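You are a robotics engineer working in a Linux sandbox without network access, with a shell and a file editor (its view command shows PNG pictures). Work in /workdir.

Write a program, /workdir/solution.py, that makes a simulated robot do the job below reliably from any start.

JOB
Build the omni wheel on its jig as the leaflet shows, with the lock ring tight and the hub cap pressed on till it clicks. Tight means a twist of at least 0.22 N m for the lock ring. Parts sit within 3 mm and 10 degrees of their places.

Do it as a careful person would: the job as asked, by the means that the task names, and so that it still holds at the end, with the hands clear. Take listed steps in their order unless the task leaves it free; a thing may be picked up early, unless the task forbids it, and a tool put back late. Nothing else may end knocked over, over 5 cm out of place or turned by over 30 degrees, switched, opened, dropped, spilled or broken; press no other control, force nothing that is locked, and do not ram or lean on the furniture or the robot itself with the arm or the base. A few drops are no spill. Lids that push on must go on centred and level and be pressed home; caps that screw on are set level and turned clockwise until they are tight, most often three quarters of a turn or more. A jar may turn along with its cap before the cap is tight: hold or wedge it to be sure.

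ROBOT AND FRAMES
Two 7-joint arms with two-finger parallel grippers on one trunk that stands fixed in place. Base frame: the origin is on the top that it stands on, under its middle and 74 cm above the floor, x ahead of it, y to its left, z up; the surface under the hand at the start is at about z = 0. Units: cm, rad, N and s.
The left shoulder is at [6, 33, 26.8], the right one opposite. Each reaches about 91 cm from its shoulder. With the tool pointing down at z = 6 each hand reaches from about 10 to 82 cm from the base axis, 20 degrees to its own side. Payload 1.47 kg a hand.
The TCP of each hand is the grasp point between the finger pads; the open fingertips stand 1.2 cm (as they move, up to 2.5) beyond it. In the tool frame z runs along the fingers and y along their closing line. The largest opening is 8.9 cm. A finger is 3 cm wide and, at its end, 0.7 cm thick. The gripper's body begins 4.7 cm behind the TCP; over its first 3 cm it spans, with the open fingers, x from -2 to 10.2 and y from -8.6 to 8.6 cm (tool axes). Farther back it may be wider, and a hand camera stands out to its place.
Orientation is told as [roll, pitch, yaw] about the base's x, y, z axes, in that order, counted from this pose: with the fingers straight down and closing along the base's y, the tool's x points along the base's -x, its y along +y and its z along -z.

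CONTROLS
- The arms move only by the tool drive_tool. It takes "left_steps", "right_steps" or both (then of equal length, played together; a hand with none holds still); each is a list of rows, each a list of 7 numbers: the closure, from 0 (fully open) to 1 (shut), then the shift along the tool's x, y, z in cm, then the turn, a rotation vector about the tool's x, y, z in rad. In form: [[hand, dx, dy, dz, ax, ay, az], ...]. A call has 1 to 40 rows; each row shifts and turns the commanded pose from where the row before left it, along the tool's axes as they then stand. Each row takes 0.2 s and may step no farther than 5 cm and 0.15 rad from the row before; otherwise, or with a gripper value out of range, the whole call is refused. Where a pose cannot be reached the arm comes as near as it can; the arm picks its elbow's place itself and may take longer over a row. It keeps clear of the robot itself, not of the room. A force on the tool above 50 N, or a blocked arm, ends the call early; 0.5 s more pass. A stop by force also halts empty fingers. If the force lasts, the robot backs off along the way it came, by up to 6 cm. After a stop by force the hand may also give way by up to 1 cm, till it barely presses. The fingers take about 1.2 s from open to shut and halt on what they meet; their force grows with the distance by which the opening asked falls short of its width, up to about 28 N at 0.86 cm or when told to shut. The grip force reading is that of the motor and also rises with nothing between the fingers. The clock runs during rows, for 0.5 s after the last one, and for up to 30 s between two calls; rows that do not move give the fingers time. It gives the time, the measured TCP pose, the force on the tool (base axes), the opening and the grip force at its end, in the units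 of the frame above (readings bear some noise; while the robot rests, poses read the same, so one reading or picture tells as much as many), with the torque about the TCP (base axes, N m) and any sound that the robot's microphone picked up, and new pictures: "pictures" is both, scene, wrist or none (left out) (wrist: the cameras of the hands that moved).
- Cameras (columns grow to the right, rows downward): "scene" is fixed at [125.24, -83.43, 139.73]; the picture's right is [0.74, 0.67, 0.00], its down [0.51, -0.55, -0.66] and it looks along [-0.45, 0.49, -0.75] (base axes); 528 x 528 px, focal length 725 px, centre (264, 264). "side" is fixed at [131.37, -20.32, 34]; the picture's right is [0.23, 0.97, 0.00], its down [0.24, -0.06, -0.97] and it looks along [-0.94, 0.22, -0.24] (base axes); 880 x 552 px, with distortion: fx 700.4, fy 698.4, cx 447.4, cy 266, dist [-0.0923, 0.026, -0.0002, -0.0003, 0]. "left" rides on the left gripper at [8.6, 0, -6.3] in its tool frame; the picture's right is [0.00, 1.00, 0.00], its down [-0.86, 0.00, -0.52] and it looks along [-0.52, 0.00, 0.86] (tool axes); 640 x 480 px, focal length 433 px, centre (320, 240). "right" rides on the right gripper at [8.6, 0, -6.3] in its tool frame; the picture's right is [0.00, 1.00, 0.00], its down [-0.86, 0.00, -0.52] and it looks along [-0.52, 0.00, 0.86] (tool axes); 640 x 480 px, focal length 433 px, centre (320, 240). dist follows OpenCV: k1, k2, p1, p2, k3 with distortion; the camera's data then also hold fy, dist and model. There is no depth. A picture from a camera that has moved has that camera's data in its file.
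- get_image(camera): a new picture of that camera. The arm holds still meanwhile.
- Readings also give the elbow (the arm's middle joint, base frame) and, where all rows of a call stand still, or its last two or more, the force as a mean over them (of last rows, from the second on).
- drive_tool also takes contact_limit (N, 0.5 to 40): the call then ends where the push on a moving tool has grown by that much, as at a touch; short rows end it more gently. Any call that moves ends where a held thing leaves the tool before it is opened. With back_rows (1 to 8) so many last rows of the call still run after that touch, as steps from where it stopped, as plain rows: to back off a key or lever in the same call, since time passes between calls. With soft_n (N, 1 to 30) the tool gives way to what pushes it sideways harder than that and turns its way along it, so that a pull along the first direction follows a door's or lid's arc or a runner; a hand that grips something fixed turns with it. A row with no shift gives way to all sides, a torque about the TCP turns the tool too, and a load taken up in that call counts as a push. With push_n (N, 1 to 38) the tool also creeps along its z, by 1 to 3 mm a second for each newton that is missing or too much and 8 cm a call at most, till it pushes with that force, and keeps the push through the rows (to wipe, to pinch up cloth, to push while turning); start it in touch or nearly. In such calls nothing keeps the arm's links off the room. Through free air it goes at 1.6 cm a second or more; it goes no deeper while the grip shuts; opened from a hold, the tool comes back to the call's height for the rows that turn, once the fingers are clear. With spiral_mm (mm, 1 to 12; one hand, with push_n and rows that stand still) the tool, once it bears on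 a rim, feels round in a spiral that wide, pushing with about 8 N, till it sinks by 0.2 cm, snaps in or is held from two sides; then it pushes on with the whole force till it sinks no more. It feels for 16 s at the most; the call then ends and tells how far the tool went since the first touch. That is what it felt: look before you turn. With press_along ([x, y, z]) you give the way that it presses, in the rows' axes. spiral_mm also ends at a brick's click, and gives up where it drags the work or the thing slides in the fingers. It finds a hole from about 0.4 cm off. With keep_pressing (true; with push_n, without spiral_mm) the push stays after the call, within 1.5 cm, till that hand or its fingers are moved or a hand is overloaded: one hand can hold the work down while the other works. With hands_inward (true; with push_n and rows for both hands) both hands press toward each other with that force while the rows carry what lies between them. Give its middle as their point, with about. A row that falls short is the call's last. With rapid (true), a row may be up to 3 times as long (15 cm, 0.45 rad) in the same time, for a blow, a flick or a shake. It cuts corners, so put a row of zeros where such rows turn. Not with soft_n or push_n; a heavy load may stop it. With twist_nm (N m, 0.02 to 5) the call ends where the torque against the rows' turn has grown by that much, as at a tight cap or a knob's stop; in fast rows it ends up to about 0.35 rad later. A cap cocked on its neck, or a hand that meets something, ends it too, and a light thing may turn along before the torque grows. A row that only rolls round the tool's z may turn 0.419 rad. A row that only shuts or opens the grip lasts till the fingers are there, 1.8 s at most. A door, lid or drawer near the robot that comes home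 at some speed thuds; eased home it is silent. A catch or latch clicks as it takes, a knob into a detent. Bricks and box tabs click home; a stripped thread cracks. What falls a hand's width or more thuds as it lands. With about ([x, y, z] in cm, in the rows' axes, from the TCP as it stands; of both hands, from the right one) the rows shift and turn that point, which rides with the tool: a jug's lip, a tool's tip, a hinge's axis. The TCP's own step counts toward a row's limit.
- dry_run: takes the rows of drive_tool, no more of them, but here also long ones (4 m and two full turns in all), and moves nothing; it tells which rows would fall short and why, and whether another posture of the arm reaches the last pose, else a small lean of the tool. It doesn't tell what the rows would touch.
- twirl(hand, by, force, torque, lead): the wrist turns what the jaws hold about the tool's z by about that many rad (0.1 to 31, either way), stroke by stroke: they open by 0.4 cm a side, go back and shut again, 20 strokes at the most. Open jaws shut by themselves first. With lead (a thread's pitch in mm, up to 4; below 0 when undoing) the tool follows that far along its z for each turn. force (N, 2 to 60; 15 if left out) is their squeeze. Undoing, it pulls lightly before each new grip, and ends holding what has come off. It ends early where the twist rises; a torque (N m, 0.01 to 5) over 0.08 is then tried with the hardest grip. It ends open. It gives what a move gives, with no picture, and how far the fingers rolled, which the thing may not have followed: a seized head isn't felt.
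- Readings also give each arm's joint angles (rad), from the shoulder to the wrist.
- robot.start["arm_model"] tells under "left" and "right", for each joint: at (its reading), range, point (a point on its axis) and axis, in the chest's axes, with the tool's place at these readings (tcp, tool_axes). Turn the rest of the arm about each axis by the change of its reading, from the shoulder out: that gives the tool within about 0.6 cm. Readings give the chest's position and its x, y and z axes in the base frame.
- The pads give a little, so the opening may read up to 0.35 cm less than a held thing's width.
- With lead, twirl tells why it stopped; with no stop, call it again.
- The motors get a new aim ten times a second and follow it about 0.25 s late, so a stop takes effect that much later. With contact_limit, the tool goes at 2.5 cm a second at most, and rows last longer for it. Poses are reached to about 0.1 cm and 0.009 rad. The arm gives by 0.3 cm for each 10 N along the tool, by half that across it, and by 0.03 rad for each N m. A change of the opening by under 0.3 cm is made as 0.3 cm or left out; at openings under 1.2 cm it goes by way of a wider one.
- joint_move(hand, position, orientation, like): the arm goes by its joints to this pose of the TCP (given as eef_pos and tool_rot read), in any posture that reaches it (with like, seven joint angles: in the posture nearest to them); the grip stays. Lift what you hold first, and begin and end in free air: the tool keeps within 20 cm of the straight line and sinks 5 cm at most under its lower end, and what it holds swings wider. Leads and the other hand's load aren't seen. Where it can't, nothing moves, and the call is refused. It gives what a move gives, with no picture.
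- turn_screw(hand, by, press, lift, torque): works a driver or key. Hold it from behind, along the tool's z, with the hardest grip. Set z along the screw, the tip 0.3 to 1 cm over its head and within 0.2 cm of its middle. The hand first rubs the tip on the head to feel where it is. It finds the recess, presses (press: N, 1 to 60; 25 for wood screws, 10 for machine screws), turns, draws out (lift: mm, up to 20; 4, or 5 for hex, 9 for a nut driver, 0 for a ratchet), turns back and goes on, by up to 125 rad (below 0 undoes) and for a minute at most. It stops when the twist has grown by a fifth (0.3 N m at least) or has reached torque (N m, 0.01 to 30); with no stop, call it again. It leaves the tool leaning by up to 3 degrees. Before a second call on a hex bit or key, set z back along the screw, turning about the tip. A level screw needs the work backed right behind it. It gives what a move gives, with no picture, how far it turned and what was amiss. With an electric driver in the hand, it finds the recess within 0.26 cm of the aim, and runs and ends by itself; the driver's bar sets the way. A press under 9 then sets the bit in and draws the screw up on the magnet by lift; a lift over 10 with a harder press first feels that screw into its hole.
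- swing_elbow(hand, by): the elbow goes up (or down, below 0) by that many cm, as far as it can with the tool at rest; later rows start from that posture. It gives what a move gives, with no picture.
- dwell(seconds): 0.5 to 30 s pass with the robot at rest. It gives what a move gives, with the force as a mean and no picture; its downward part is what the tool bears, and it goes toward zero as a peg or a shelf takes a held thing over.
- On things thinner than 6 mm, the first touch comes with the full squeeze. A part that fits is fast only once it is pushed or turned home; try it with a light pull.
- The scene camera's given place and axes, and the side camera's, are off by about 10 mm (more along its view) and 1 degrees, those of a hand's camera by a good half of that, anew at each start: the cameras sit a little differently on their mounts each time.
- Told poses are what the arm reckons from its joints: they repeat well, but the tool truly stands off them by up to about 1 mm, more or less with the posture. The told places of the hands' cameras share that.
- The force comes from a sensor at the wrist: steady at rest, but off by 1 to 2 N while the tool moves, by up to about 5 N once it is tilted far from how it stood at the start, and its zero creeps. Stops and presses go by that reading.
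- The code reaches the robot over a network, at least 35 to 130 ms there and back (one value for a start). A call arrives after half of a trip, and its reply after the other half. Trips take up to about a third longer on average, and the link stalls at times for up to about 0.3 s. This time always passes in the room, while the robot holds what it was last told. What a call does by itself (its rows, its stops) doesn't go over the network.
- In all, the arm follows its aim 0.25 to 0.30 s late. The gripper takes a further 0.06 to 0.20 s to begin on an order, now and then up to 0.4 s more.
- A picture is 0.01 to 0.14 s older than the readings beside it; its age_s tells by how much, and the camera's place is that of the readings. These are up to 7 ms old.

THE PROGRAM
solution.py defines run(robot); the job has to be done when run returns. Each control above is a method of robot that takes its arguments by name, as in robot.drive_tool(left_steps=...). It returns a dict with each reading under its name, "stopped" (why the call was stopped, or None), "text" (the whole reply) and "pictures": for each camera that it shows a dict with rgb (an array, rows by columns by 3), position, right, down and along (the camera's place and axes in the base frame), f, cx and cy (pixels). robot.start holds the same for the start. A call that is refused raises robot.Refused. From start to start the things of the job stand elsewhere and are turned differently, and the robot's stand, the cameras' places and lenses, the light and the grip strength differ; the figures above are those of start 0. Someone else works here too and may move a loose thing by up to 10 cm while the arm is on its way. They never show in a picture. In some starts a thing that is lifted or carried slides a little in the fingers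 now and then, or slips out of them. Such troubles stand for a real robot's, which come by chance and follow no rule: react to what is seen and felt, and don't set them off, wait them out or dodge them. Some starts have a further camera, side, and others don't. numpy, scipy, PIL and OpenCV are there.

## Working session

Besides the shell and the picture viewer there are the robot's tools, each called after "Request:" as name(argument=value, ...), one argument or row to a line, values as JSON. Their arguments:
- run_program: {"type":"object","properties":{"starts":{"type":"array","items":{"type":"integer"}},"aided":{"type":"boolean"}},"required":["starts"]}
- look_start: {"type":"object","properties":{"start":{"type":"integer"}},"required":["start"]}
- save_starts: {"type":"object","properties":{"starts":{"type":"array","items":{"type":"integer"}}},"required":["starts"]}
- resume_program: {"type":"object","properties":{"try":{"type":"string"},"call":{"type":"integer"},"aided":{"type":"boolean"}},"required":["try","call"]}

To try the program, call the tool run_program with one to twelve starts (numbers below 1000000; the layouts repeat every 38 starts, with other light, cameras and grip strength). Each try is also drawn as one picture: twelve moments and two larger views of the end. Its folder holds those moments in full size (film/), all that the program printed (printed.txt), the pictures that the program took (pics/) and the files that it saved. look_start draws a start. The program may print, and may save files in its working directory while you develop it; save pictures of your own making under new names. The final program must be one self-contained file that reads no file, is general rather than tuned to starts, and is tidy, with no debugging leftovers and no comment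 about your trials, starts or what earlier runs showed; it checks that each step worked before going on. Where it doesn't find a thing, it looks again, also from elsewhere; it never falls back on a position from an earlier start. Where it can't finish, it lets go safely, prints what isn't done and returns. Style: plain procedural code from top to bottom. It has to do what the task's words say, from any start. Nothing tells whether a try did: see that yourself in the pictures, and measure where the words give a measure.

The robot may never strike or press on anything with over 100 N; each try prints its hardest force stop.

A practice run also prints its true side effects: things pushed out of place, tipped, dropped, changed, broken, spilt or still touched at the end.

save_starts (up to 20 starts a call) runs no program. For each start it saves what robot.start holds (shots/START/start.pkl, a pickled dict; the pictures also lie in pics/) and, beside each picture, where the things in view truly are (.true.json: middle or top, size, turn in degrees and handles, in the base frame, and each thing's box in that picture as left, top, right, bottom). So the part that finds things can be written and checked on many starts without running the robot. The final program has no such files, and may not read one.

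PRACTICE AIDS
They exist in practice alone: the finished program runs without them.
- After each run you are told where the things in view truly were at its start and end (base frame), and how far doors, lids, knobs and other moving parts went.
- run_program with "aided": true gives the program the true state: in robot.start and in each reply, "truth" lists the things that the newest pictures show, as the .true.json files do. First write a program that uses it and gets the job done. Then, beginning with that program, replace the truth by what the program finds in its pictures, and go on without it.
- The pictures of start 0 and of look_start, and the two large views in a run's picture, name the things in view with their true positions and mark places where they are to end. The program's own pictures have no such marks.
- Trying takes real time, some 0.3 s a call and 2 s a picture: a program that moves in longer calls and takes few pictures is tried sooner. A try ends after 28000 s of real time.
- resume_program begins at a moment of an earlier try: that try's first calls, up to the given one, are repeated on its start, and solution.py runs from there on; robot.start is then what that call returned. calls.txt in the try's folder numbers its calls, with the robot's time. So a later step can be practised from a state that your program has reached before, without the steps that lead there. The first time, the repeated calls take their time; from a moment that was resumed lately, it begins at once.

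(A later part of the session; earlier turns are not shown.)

View /tmp/a.png

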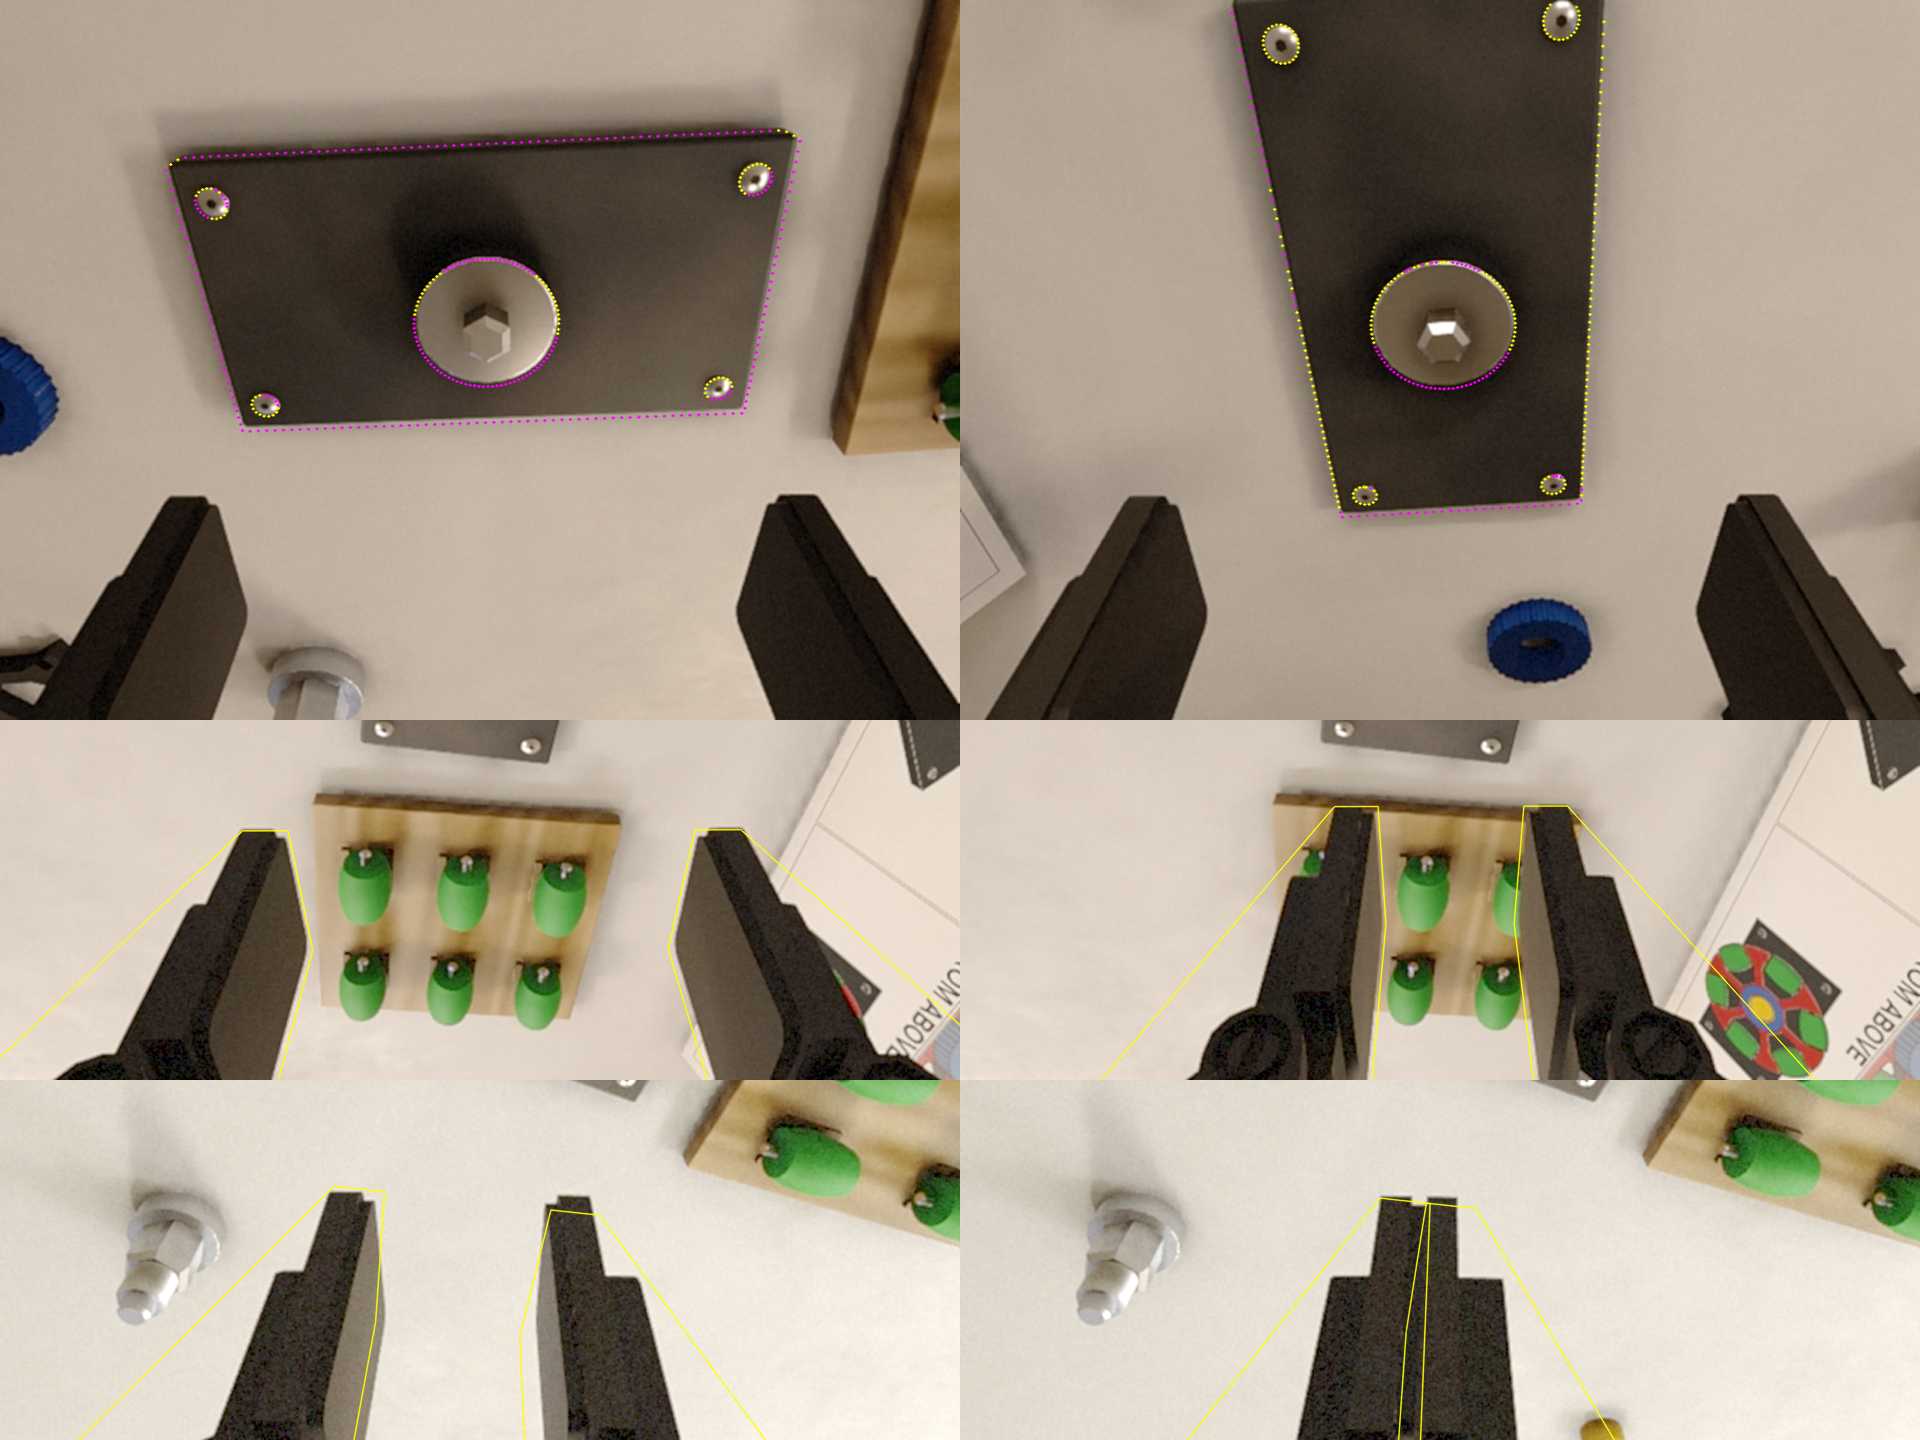

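```bash
cd /workdir && ls -la && ls -la src runs && wc -l src/*.py
```

```text
total 76
drwxr-xr-x  7 agent agent 4096 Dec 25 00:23 .
drwxr-xr-x 22 root  root  4096 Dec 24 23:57 ..
-rw-r--r--  1 agent agent  176 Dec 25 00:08 c0.npy
-rw-r--r--  1 agent agent  176 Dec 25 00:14 c1.npy
-rw-r--r--  1 agent agent 2801 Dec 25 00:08 cal0.py
-rw-r--r--  1 agent agent 1666 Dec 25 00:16 dev.py
-rw-r--r--  1 agent agent 1862 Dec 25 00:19 devrun.py
-rw-r--r--  1 agent agent 1435 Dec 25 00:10 ov.py
drwxr-xr-x  2 agent agent 4096 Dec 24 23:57 pics
drwxr-xr-x  7 agent agent 4096 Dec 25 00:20 runs
-rw-r--r--  1 agent agent  849 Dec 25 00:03 sheet.py
drwxr-xr-x 40 agent agent 4096 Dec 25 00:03 shots
-rw-r--r--  1 agent agent 1317 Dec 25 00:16 solution.py
drwxr-xr-x  2 agent agent 4096 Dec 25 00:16 src
drwxr-xr-x  3 agent agent 4096 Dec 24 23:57 start0
-rw-r--r--  1 agent agent  442 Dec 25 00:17 t1.py
-rw-r--r--  1 agent agent 2500 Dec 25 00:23 t2.py
-rw-r--r--  1 agent agent 2988 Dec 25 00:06 xlib.py
runs:
total 28
drwxr-xr-x 7 agent agent 4096 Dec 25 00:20 .
drwxr-xr-x 7 agent agent 4096 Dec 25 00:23 ..
drwxr-xr-x 4 agent agent 4096 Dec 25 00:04 003_start0
drwxr-xr-x 4 agent agent 4096 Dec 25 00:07 004_start0
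drwxr-xr-x 4 agent agent 4096 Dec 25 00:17 005_start0
drwxr-xr-x 4 agent agent 4096 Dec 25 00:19 006_start0
drwxr-xr-x 4 agent agent 4096 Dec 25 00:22 007_start0

src:
total 44
drwxr-xr-x 2 agent agent  4096 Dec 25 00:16 .
drwxr-xr-x 7 agent agent  4096 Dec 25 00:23 ..
-rw-r--r-- 1 agent agent  1845 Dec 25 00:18 a_head.py
-rw-r--r-- 1 agent agent  3213 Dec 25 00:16 b_shapes.py
-rw-r--r-- 1 agent agent  7752 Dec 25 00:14 c_vision.py
-rw-r--r-- 1 agent agent 11108 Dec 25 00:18 d_arms.py
-rw-r--r-- 1 agent agent  5116 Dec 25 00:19 e_moves.py
   73 src/a_head.py
   64 src/b_shapes.py
  156 src/c_vision.py
  220 src/d_arms.py
  118 src/e_moves.py
  631 total
```

```bash
cd /workdir && cat src/a_head.py src/b_shapes.py src/c_vision.py
```

```text
"""Builds the omni wheel on its jig: hub, grooved plate, six rollers, cover plate, lock ring, hub cap.

Lengths are in cm and angles in rad. A pose is a 4 x 4 matrix in the base frame.
"""
import contextlib

import cv2
import numpy as np
from scipy.sparse.csgraph import dijkstra
from scipy.spatial.distance import cdist
from scipy.spatial.transform import Rotation

HANDS = ("left", "right")
SIXTH = np.pi / 3


class Trouble(Exception):
    """A step did not work out."""


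# ---------------------------------------------------------------- poses

def spin(axis, angle):
    """Rotation matrices about x, y or z (axis 0, 1, 2) for one angle or an array of them."""
    angle = np.asarray(angle, float)
    i, j = (axis + 1) % 3, (axis + 2) % 3
    m = np.zeros(angle.shape + (3, 3))
    m[..., axis, axis] = 1
    m[..., i, i] = m[..., j, j] = np.cos(angle)
    m[..., j, i] = np.sin(angle)
    m[..., i, j] = -np.sin(angle)
    return m


def frame(position=(0, 0, 0), rotation=np.eye(3)):
    pose = np.eye(4)
    pose[:3, :3], pose[:3, 3] = rotation, position
    return pose


def shift(x=0.0, y=0.0, z=0.0, yaw=0.0):
    return frame((x, y, z), spin(2, yaw))


def nudge(six):
    return frame(six[:3], Rotation.from_rotvec(six[3:6]).as_matrix())


def between(a, b):
    """Shift and rotation vector that lead from pose a to pose b, in the axes of a."""
    step = np.linalg.inv(a) @ b
    return np.r_[step[:3, 3], Rotation.from_matrix(step[:3, :3]).as_rotvec()]


def apply(pose, points):
    return np.asarray(points, float) @ pose[:3, :3].T + pose[:3, 3]


def heading(pose):
    return np.arctan2(pose[1, 0], pose[0, 0])


def wrap(angle, period=2 * np.pi):
    return (angle + period / 2) % period - period / 2


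def apart(a, b):
    return np.linalg.norm(a[:2, 3] - b[:2, 3])


DOWN = frame(rotation=np.diag([-1.0, 1.0, -1.0]))


# ---------------------------------------------------------------- shapes, each a list of convex pieces from the top down

def turned(profile, sides=48, x=0.0, y=0.0):
    """Corner points of a round or hexagonal body; the profile lists (distance to the flats, height)."""
    a = (np.arange(sides) + 0.5) * 2 * np.pi / sides
    k = 1 / np.cos(np.pi / sides)
    return np.vstack([np.c_[x + k * r * np.cos(a), y + k * r * np.sin(a), np.full(sides, z)] for r, z in profile])


def slab(corners, low, high):
    return np.array([(x, y, z) for z in (low, high) for x, y in corners], float)


def oblong(half_x, half_y, low, high):
    return slab([(-half_x, -half_y), (half_x, -half_y), (half_x, half_y), (-half_x, half_y)], low, high)


def spoked(height):
    """A plate with a hexagonal hole and six spokes; a roller's bay lies along x."""
    rim = [(6.3 * np.sin(a), 6.3 * np.cos(a)) for a in np.linspace(-0.233, 0.233, 5)]
    sector = [slab(rim + [(0.44, 4.36), (-0.44, 4.36)], 0, height),
              slab([(-0.44, 2.2), (0.44, 2.2), (0.44, 4.5), (-0.44, 4.5)], 0, height),
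              slab([(1.41, -0.814), (2.39, -1.38), (2.39, 1.38), (1.41, 0.814)], 0, height)]
    return [piece @ spin(2, k * SIXTH) for k in range(6) for piece in sector]


JIG_PLATE, JIG_SEAT, JIG_POST = 0.8, 2.3, 3.5
JIG_HALF = (8.5, 4.5)
SCREWS = [(x, y) for x in (-7.45, 7.45) for y in (-3.45, 3.45)]
FLANGE, PLATE_THICK, COVER_THICK, COVER_HIGH, HUB_HIGH = 0.9, 0.9, 0.4, 1.4, 5.6
RING_HIGH, CAP_HIGH = 1.1, 1.5
ROLLER_R, ROLLER_ORBIT, ROLLER_AXIS, BOARD_TOP = 1.35, 5.2, 0.65, 1.0
BARREL = [(ROLLER_R - 0.105 * z * z, z) for z in np.linspace(-1.65, 1.65, 9)]

SHAPES = {
    "jig": [turned([(0.43, JIG_PLATE), (0.26, JIG_PLATE + 0.17)], 24, x, y) for x, y in SCREWS]
    + [turned([(2.03, JIG_SEAT)]), oblong(*JIG_HALF, 0, JIG_PLATE)],
    "hub": [turned([(0.55, HUB_HIGH)]), turned([(0.7, 4.8), (0.7, 5.45), (0.55, HUB_HIGH)]),
            turned([(1.08, 3.5), (1.08, 4.6), (0.9, 4.8)]),
            turned([(1.35, 3.25), (1.1, 3.5)], 6), turned([(1.35, FLANGE), (1.35, 3.25)], 6),
            turned([(2.15, FLANGE)]), turned([(2.15, 0), (2.15, FLANGE)])],
    "grooved plate": spoked(PLATE_THICK),
    "cover plate": [piece for piece in spoked(COVER_THICK)] + [turned([(2.25, 0), (2.25, COVER_HIGH)])],
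    "roller": [turned(BARREL, 32) @ spin(1, np.pi / 2)],
    "lock ring": [turned([(2.27, 0), (2.27, RING_HIGH)])],
    "hub cap": [turned([(1.4, 0), (1.4, 1.2), (1.3, 1.4), (1.1, CAP_HIGH)])],
}
COLOUR = {"jig": "black", "hub": "metal", "grooved plate": "black", "cover plate": "red", "roller": "green",
          "lock ring": "blue", "hub cap": "yellow"}
PERIOD = {"jig": np.pi, "hub": SIXTH, "grooved plate": SIXTH, "cover plate": SIXTH, "roller": np.pi,
          "lock ring": 0.0, "hub cap": 0.0}


def tip_reach(width):
    """How far the fingertips stand beyond the TCP at this opening."""
    return 1.2 + np.sqrt(5.5 ** 2 - (width / 2 - 0.89) ** 2) - 4.2


def finger_shapes(width):
    tip = tip_reach(width)
    side = [(-0.03, 0.03), (0.75, 0.03), (1.2, -2.0), (3.2, -6.0), (-0.03, -6.0)]
    return [np.array([(x, s * (width / 2 + y), tip + z) for x in (-1.53, 1.53) for y, z in side]) for s in (-1, 1)]


# ---------------------------------------------------------------- pictures

MOUNT = {None: np.zeros(6), "left": np.zeros(6), "right": np.zeros(6)}  # how each camera sits off its told place
EDGE = {"red": 0.04, "green": 0.04, "blue": 0.04, "yellow": 0.04, "black": 0.04, "metal": 0.02}  # faintest edge that counts


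def camera(shot):
    return shot["camera"] @ nudge(MOUNT[shot["hand"]])


def project(shot, points, pose=None):
    """Pixels of points given in the base frame; what is out of the lens's reach lands far outside the picture."""
    pose = camera(shot) if pose is None else pose
    local = (points - pose[:3, 3]) @ pose[:3, :3]
    xy = local[..., :2] / np.maximum(local[..., 2:], 0.5)
    r2 = np.minimum((xy ** 2).sum(-1, keepdims=True), 1.5)
    return xy * (1 + shot["dist"][0] * r2 + shot["dist"][1] * r2 ** 2) * shot["focal"] + shot["centre"]


def sample(image, uv, outside=0.0):
    uv = np.clip(uv, -999, 9999).astype(np.float32)
    return cv2.remap(image, uv[..., 0], uv[..., 1], cv2.INTER_LINEAR, borderValue=outside)


def paint(mask, uv):
    corners = np.round(np.clip(uv, -4000, 4000) * 8).astype(np.int32)
    cv2.fillConvexPoly(mask, cv2.convexHull(corners), 1, shift=3)


def tint(shot, colour):
    """How much each pixel looks like this colour, judged against the light grey table."""
    if colour not in shot:
        rgb = shot["rgb"].astype(np.float32)
        some = rgb[::4, ::4].reshape(-1, 3) + 1
        pale = some[some.min(1) / some.max(1) >= np.percentile(some.min(1) / some.max(1), 40)]
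        pale = pale[pale.sum(1) >= 0.6 * np.percentile(pale.sum(1), 90)]
        r, g, b = np.moveaxis(cv2.GaussianBlur(rgb, (0, 0), 0.7) / np.median(pale, 0), 2, 0)
        grey = 0.3 * r + 0.5 * g + 0.2 * b
        shot["red"] = (r - np.maximum(g, b)) / (r + 0.15)
        shot["green"] = (g - np.maximum(r, b)) / (g + 0.15)
        shot["blue"] = (b - np.maximum(r, 0.8 * g)) / (b + 0.15)
        shot["yellow"] = (np.minimum(r, 1.2 * g) - b) / (np.minimum(r, 1.2 * g) + 0.15)
        shot["black"] = -np.log(grey + 0.25)
        shot["metal"] = grey
    return shot[colour]


def outline(shot, kind, pose, screens=()):
    """Points on the part's visible edges (in its own frame) and the outward normals there (in the picture)."""
    eye = camera(shot)
    layered = kind in ("jig", "hub")
    hidden, body = shot["hidden"].copy(), np.zeros_like(shot["hidden"])
    for screen in screens:
        paint(hidden, project(shot, screen, eye))
    flat = [project(shot, apply(pose, piece), eye) for piece in SHAPES[kind]]
    if not layered:
        for uv in flat:
            paint(body, uv)
    points, normals = [], []
    for piece, uv in zip(SHAPES[kind], flat):
        a = cv2.convexHull(uv.astype(np.float32), returnPoints=False).ravel()
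        b = np.roll(a, -1)
        length = np.linalg.norm(uv[b] - uv[a], axis=1) + 1e-9
        ends = np.cumsum(length)
        at = np.arange(1.0, ends[-1], max(3.0, ends[-1] / 200))
        i = np.searchsorted(ends, at)
        t = 1 - ((ends[i] - at) / length[i])[:, None]
        here = uv[a[i]] + t * (uv[b[i]] - uv[a[i]])
        out = ((uv[b] - uv[a]) / length[:, None])[i] @ [[0, -1], [1, 0]]
        out *= np.sign(((here - uv[a].mean(0)) * out).sum(1))[:, None]
        if len(at):
            near = here[:, None] + out[:, None] * np.array([-3, 0, 2, 3.5])[:, None]
            seen = (sample(hidden, near, 1).max(1) == 0) & (sample(body, near)[:, 0 if layered else 2:].max(1) == 0)
            points.append((piece[a[i]] + t * (piece[b[i]] - piece[a[i]]))[seen])
            normals.append(out[seen])
        if layered:
            paint(body, uv)
    return np.vstack(points + [np.zeros((0, 3))]), np.vstack(normals + [np.zeros((0, 2))])


def edges(shot, kind, pose, span, screens=()):
    """For each outline point: where the picture's edge lies within span pixels of it, and whether there is one."""
    points, normals = outline(shot, kind, pose, screens)
    if len(points) == 0:
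        return points, normals, np.zeros((0, 2)), np.zeros(0, bool)
    here = project(shot, apply(pose, points))
    steps = np.arange(-span - 1, span + 1.1, 0.5)
    line = here[:, None] + normals[:, None] * steps[:, None]
    along = (normals @ [[0, 1], [-1, 0]])[:, None]
    image = tint(shot, COLOUR[kind])
    profile = sum(sample(image, line + k * along) for k in (-1, 0, 1)) / 3
    slope = profile[:, :-2] - profile[:, 2:]
    if kind in ("jig", "hub"):
        slope = np.abs(slope)
    slope[sample(shot["hidden"], line[:, 1:-1], 1) > 0] = 0
    peak = (slope[:, 1:-1] >= slope[:, :-2]) & (slope[:, 1:-1] >= slope[:, 2:])
    k = np.argmax(peak * slope[:, 1:-1] * np.exp(-(steps[2:-2] / span) ** 2), 1) + 1
    low, top, high = (slope[np.arange(len(k)), k + d] for d in (-1, 0, 1))
    fine = np.clip((high - low) / np.maximum(2 * (2 * top - low - high), 1e-6), -0.5, 0.5)
    found = peak.any(1) & (top > EDGE[COLOUR[kind]])
    return points, normals, here + normals * (steps[k + 1] + 0.5 * fine)[:, None], found


def fit(shots, kind, pose, slack, screens=(), spans=(8, 5, 3, 2.5), mount=False):
    """Lays the part's outline on the pictures' edges. Gives the pose and the share of the outline that agrees.

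    slack is how far the pose may be off in each of its six freedoms; with mount, the camera's seat is fitted too.
    """
    hand = shots[0]["hand"]
    scale = np.r_[slack, np.array([0.6, 0.6, 0.6, 0.02, 0.02, 0.02]) * mount]
    free = np.flatnonzero(scale)
    value, seat = np.zeros(12), MOUNT[hand].copy()
    for span in spans:
        seen = [edges(shot, kind, pose @ nudge(value), span, screens) for shot in shots]
        found = np.concatenate([s[3] for s in seen])
        if found.sum() < 12:
            return pose, 0.0

        def misses(v):
            at, off = pose @ nudge(v), nudge(seat + v[6:])
            return np.concatenate([((project(shot, apply(at, p), shot["camera"] @ off) - target) * n).sum(1)
                                   for shot, (p, n, target, _) in zip(shots, seen)])

        miss = misses(value)
        jacobian = np.stack([(misses(value + 1e-4 * np.eye(12)[i]) - miss) / 1e-4 for i in free], 1) * scale[free]
        step = np.zeros(len(free))
        for _ in range(6):
            weight = found / (1 + ((miss + jacobian @ step) / (0.25 * span)) ** 2)
            step = -np.linalg.solve(jacobian.T * weight @ jacobian + np.eye(len(free)),
                                    jacobian.T * weight @ miss + value[free] / scale[free])
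        value[free] += step * scale[free]
        MOUNT[hand] = seat + value[6:]
    return pose @ nudge(value), float(np.mean(found & (np.abs(misses(value)) < 1.2)))


def snap(shot, kind, pose, reach, turn, screens=()):
    """The pose within this reach and turn at which the part's outline covers the most edges."""
    image = cv2.GaussianBlur(tint(shot, COLOUR[kind]), (0, 0), 1.2)
    slopes = [cv2.Sobel(image, cv2.CV_32F, *d, scale=1 / 8) for d in ((1, 0), (0, 1))]
    steps = np.arange(-reach, reach + 1e-6, 0.1)
    moves = np.stack(np.meshgrid(steps, steps, [0.0]), -1).reshape(-1, 3)
    best = (-1.0, pose)
    for angle in np.arange(-turn, turn + 1e-6, 0.04):
        at = pose @ shift(yaw=angle)
        points, normals = (x[::2] for x in outline(shot, kind, at, screens))
        if len(points) < 10:
            continue
        uv = project(shot, apply(at, points) + moves[:, None])
        slope = -(sample(slopes[0], uv) * normals[:, 0] + sample(slopes[1], uv) * normals[:, 1])
        slope = np.abs(slope) if kind in ("jig", "hub") else slope
        score = np.clip(slope / EDGE[COLOUR[kind]], 0, 1.5).mean(1)
        if score.max() > best[0]:
            best = (score.max(), shift(*moves[score.argmax()]) @ at)
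    return best[1]
```

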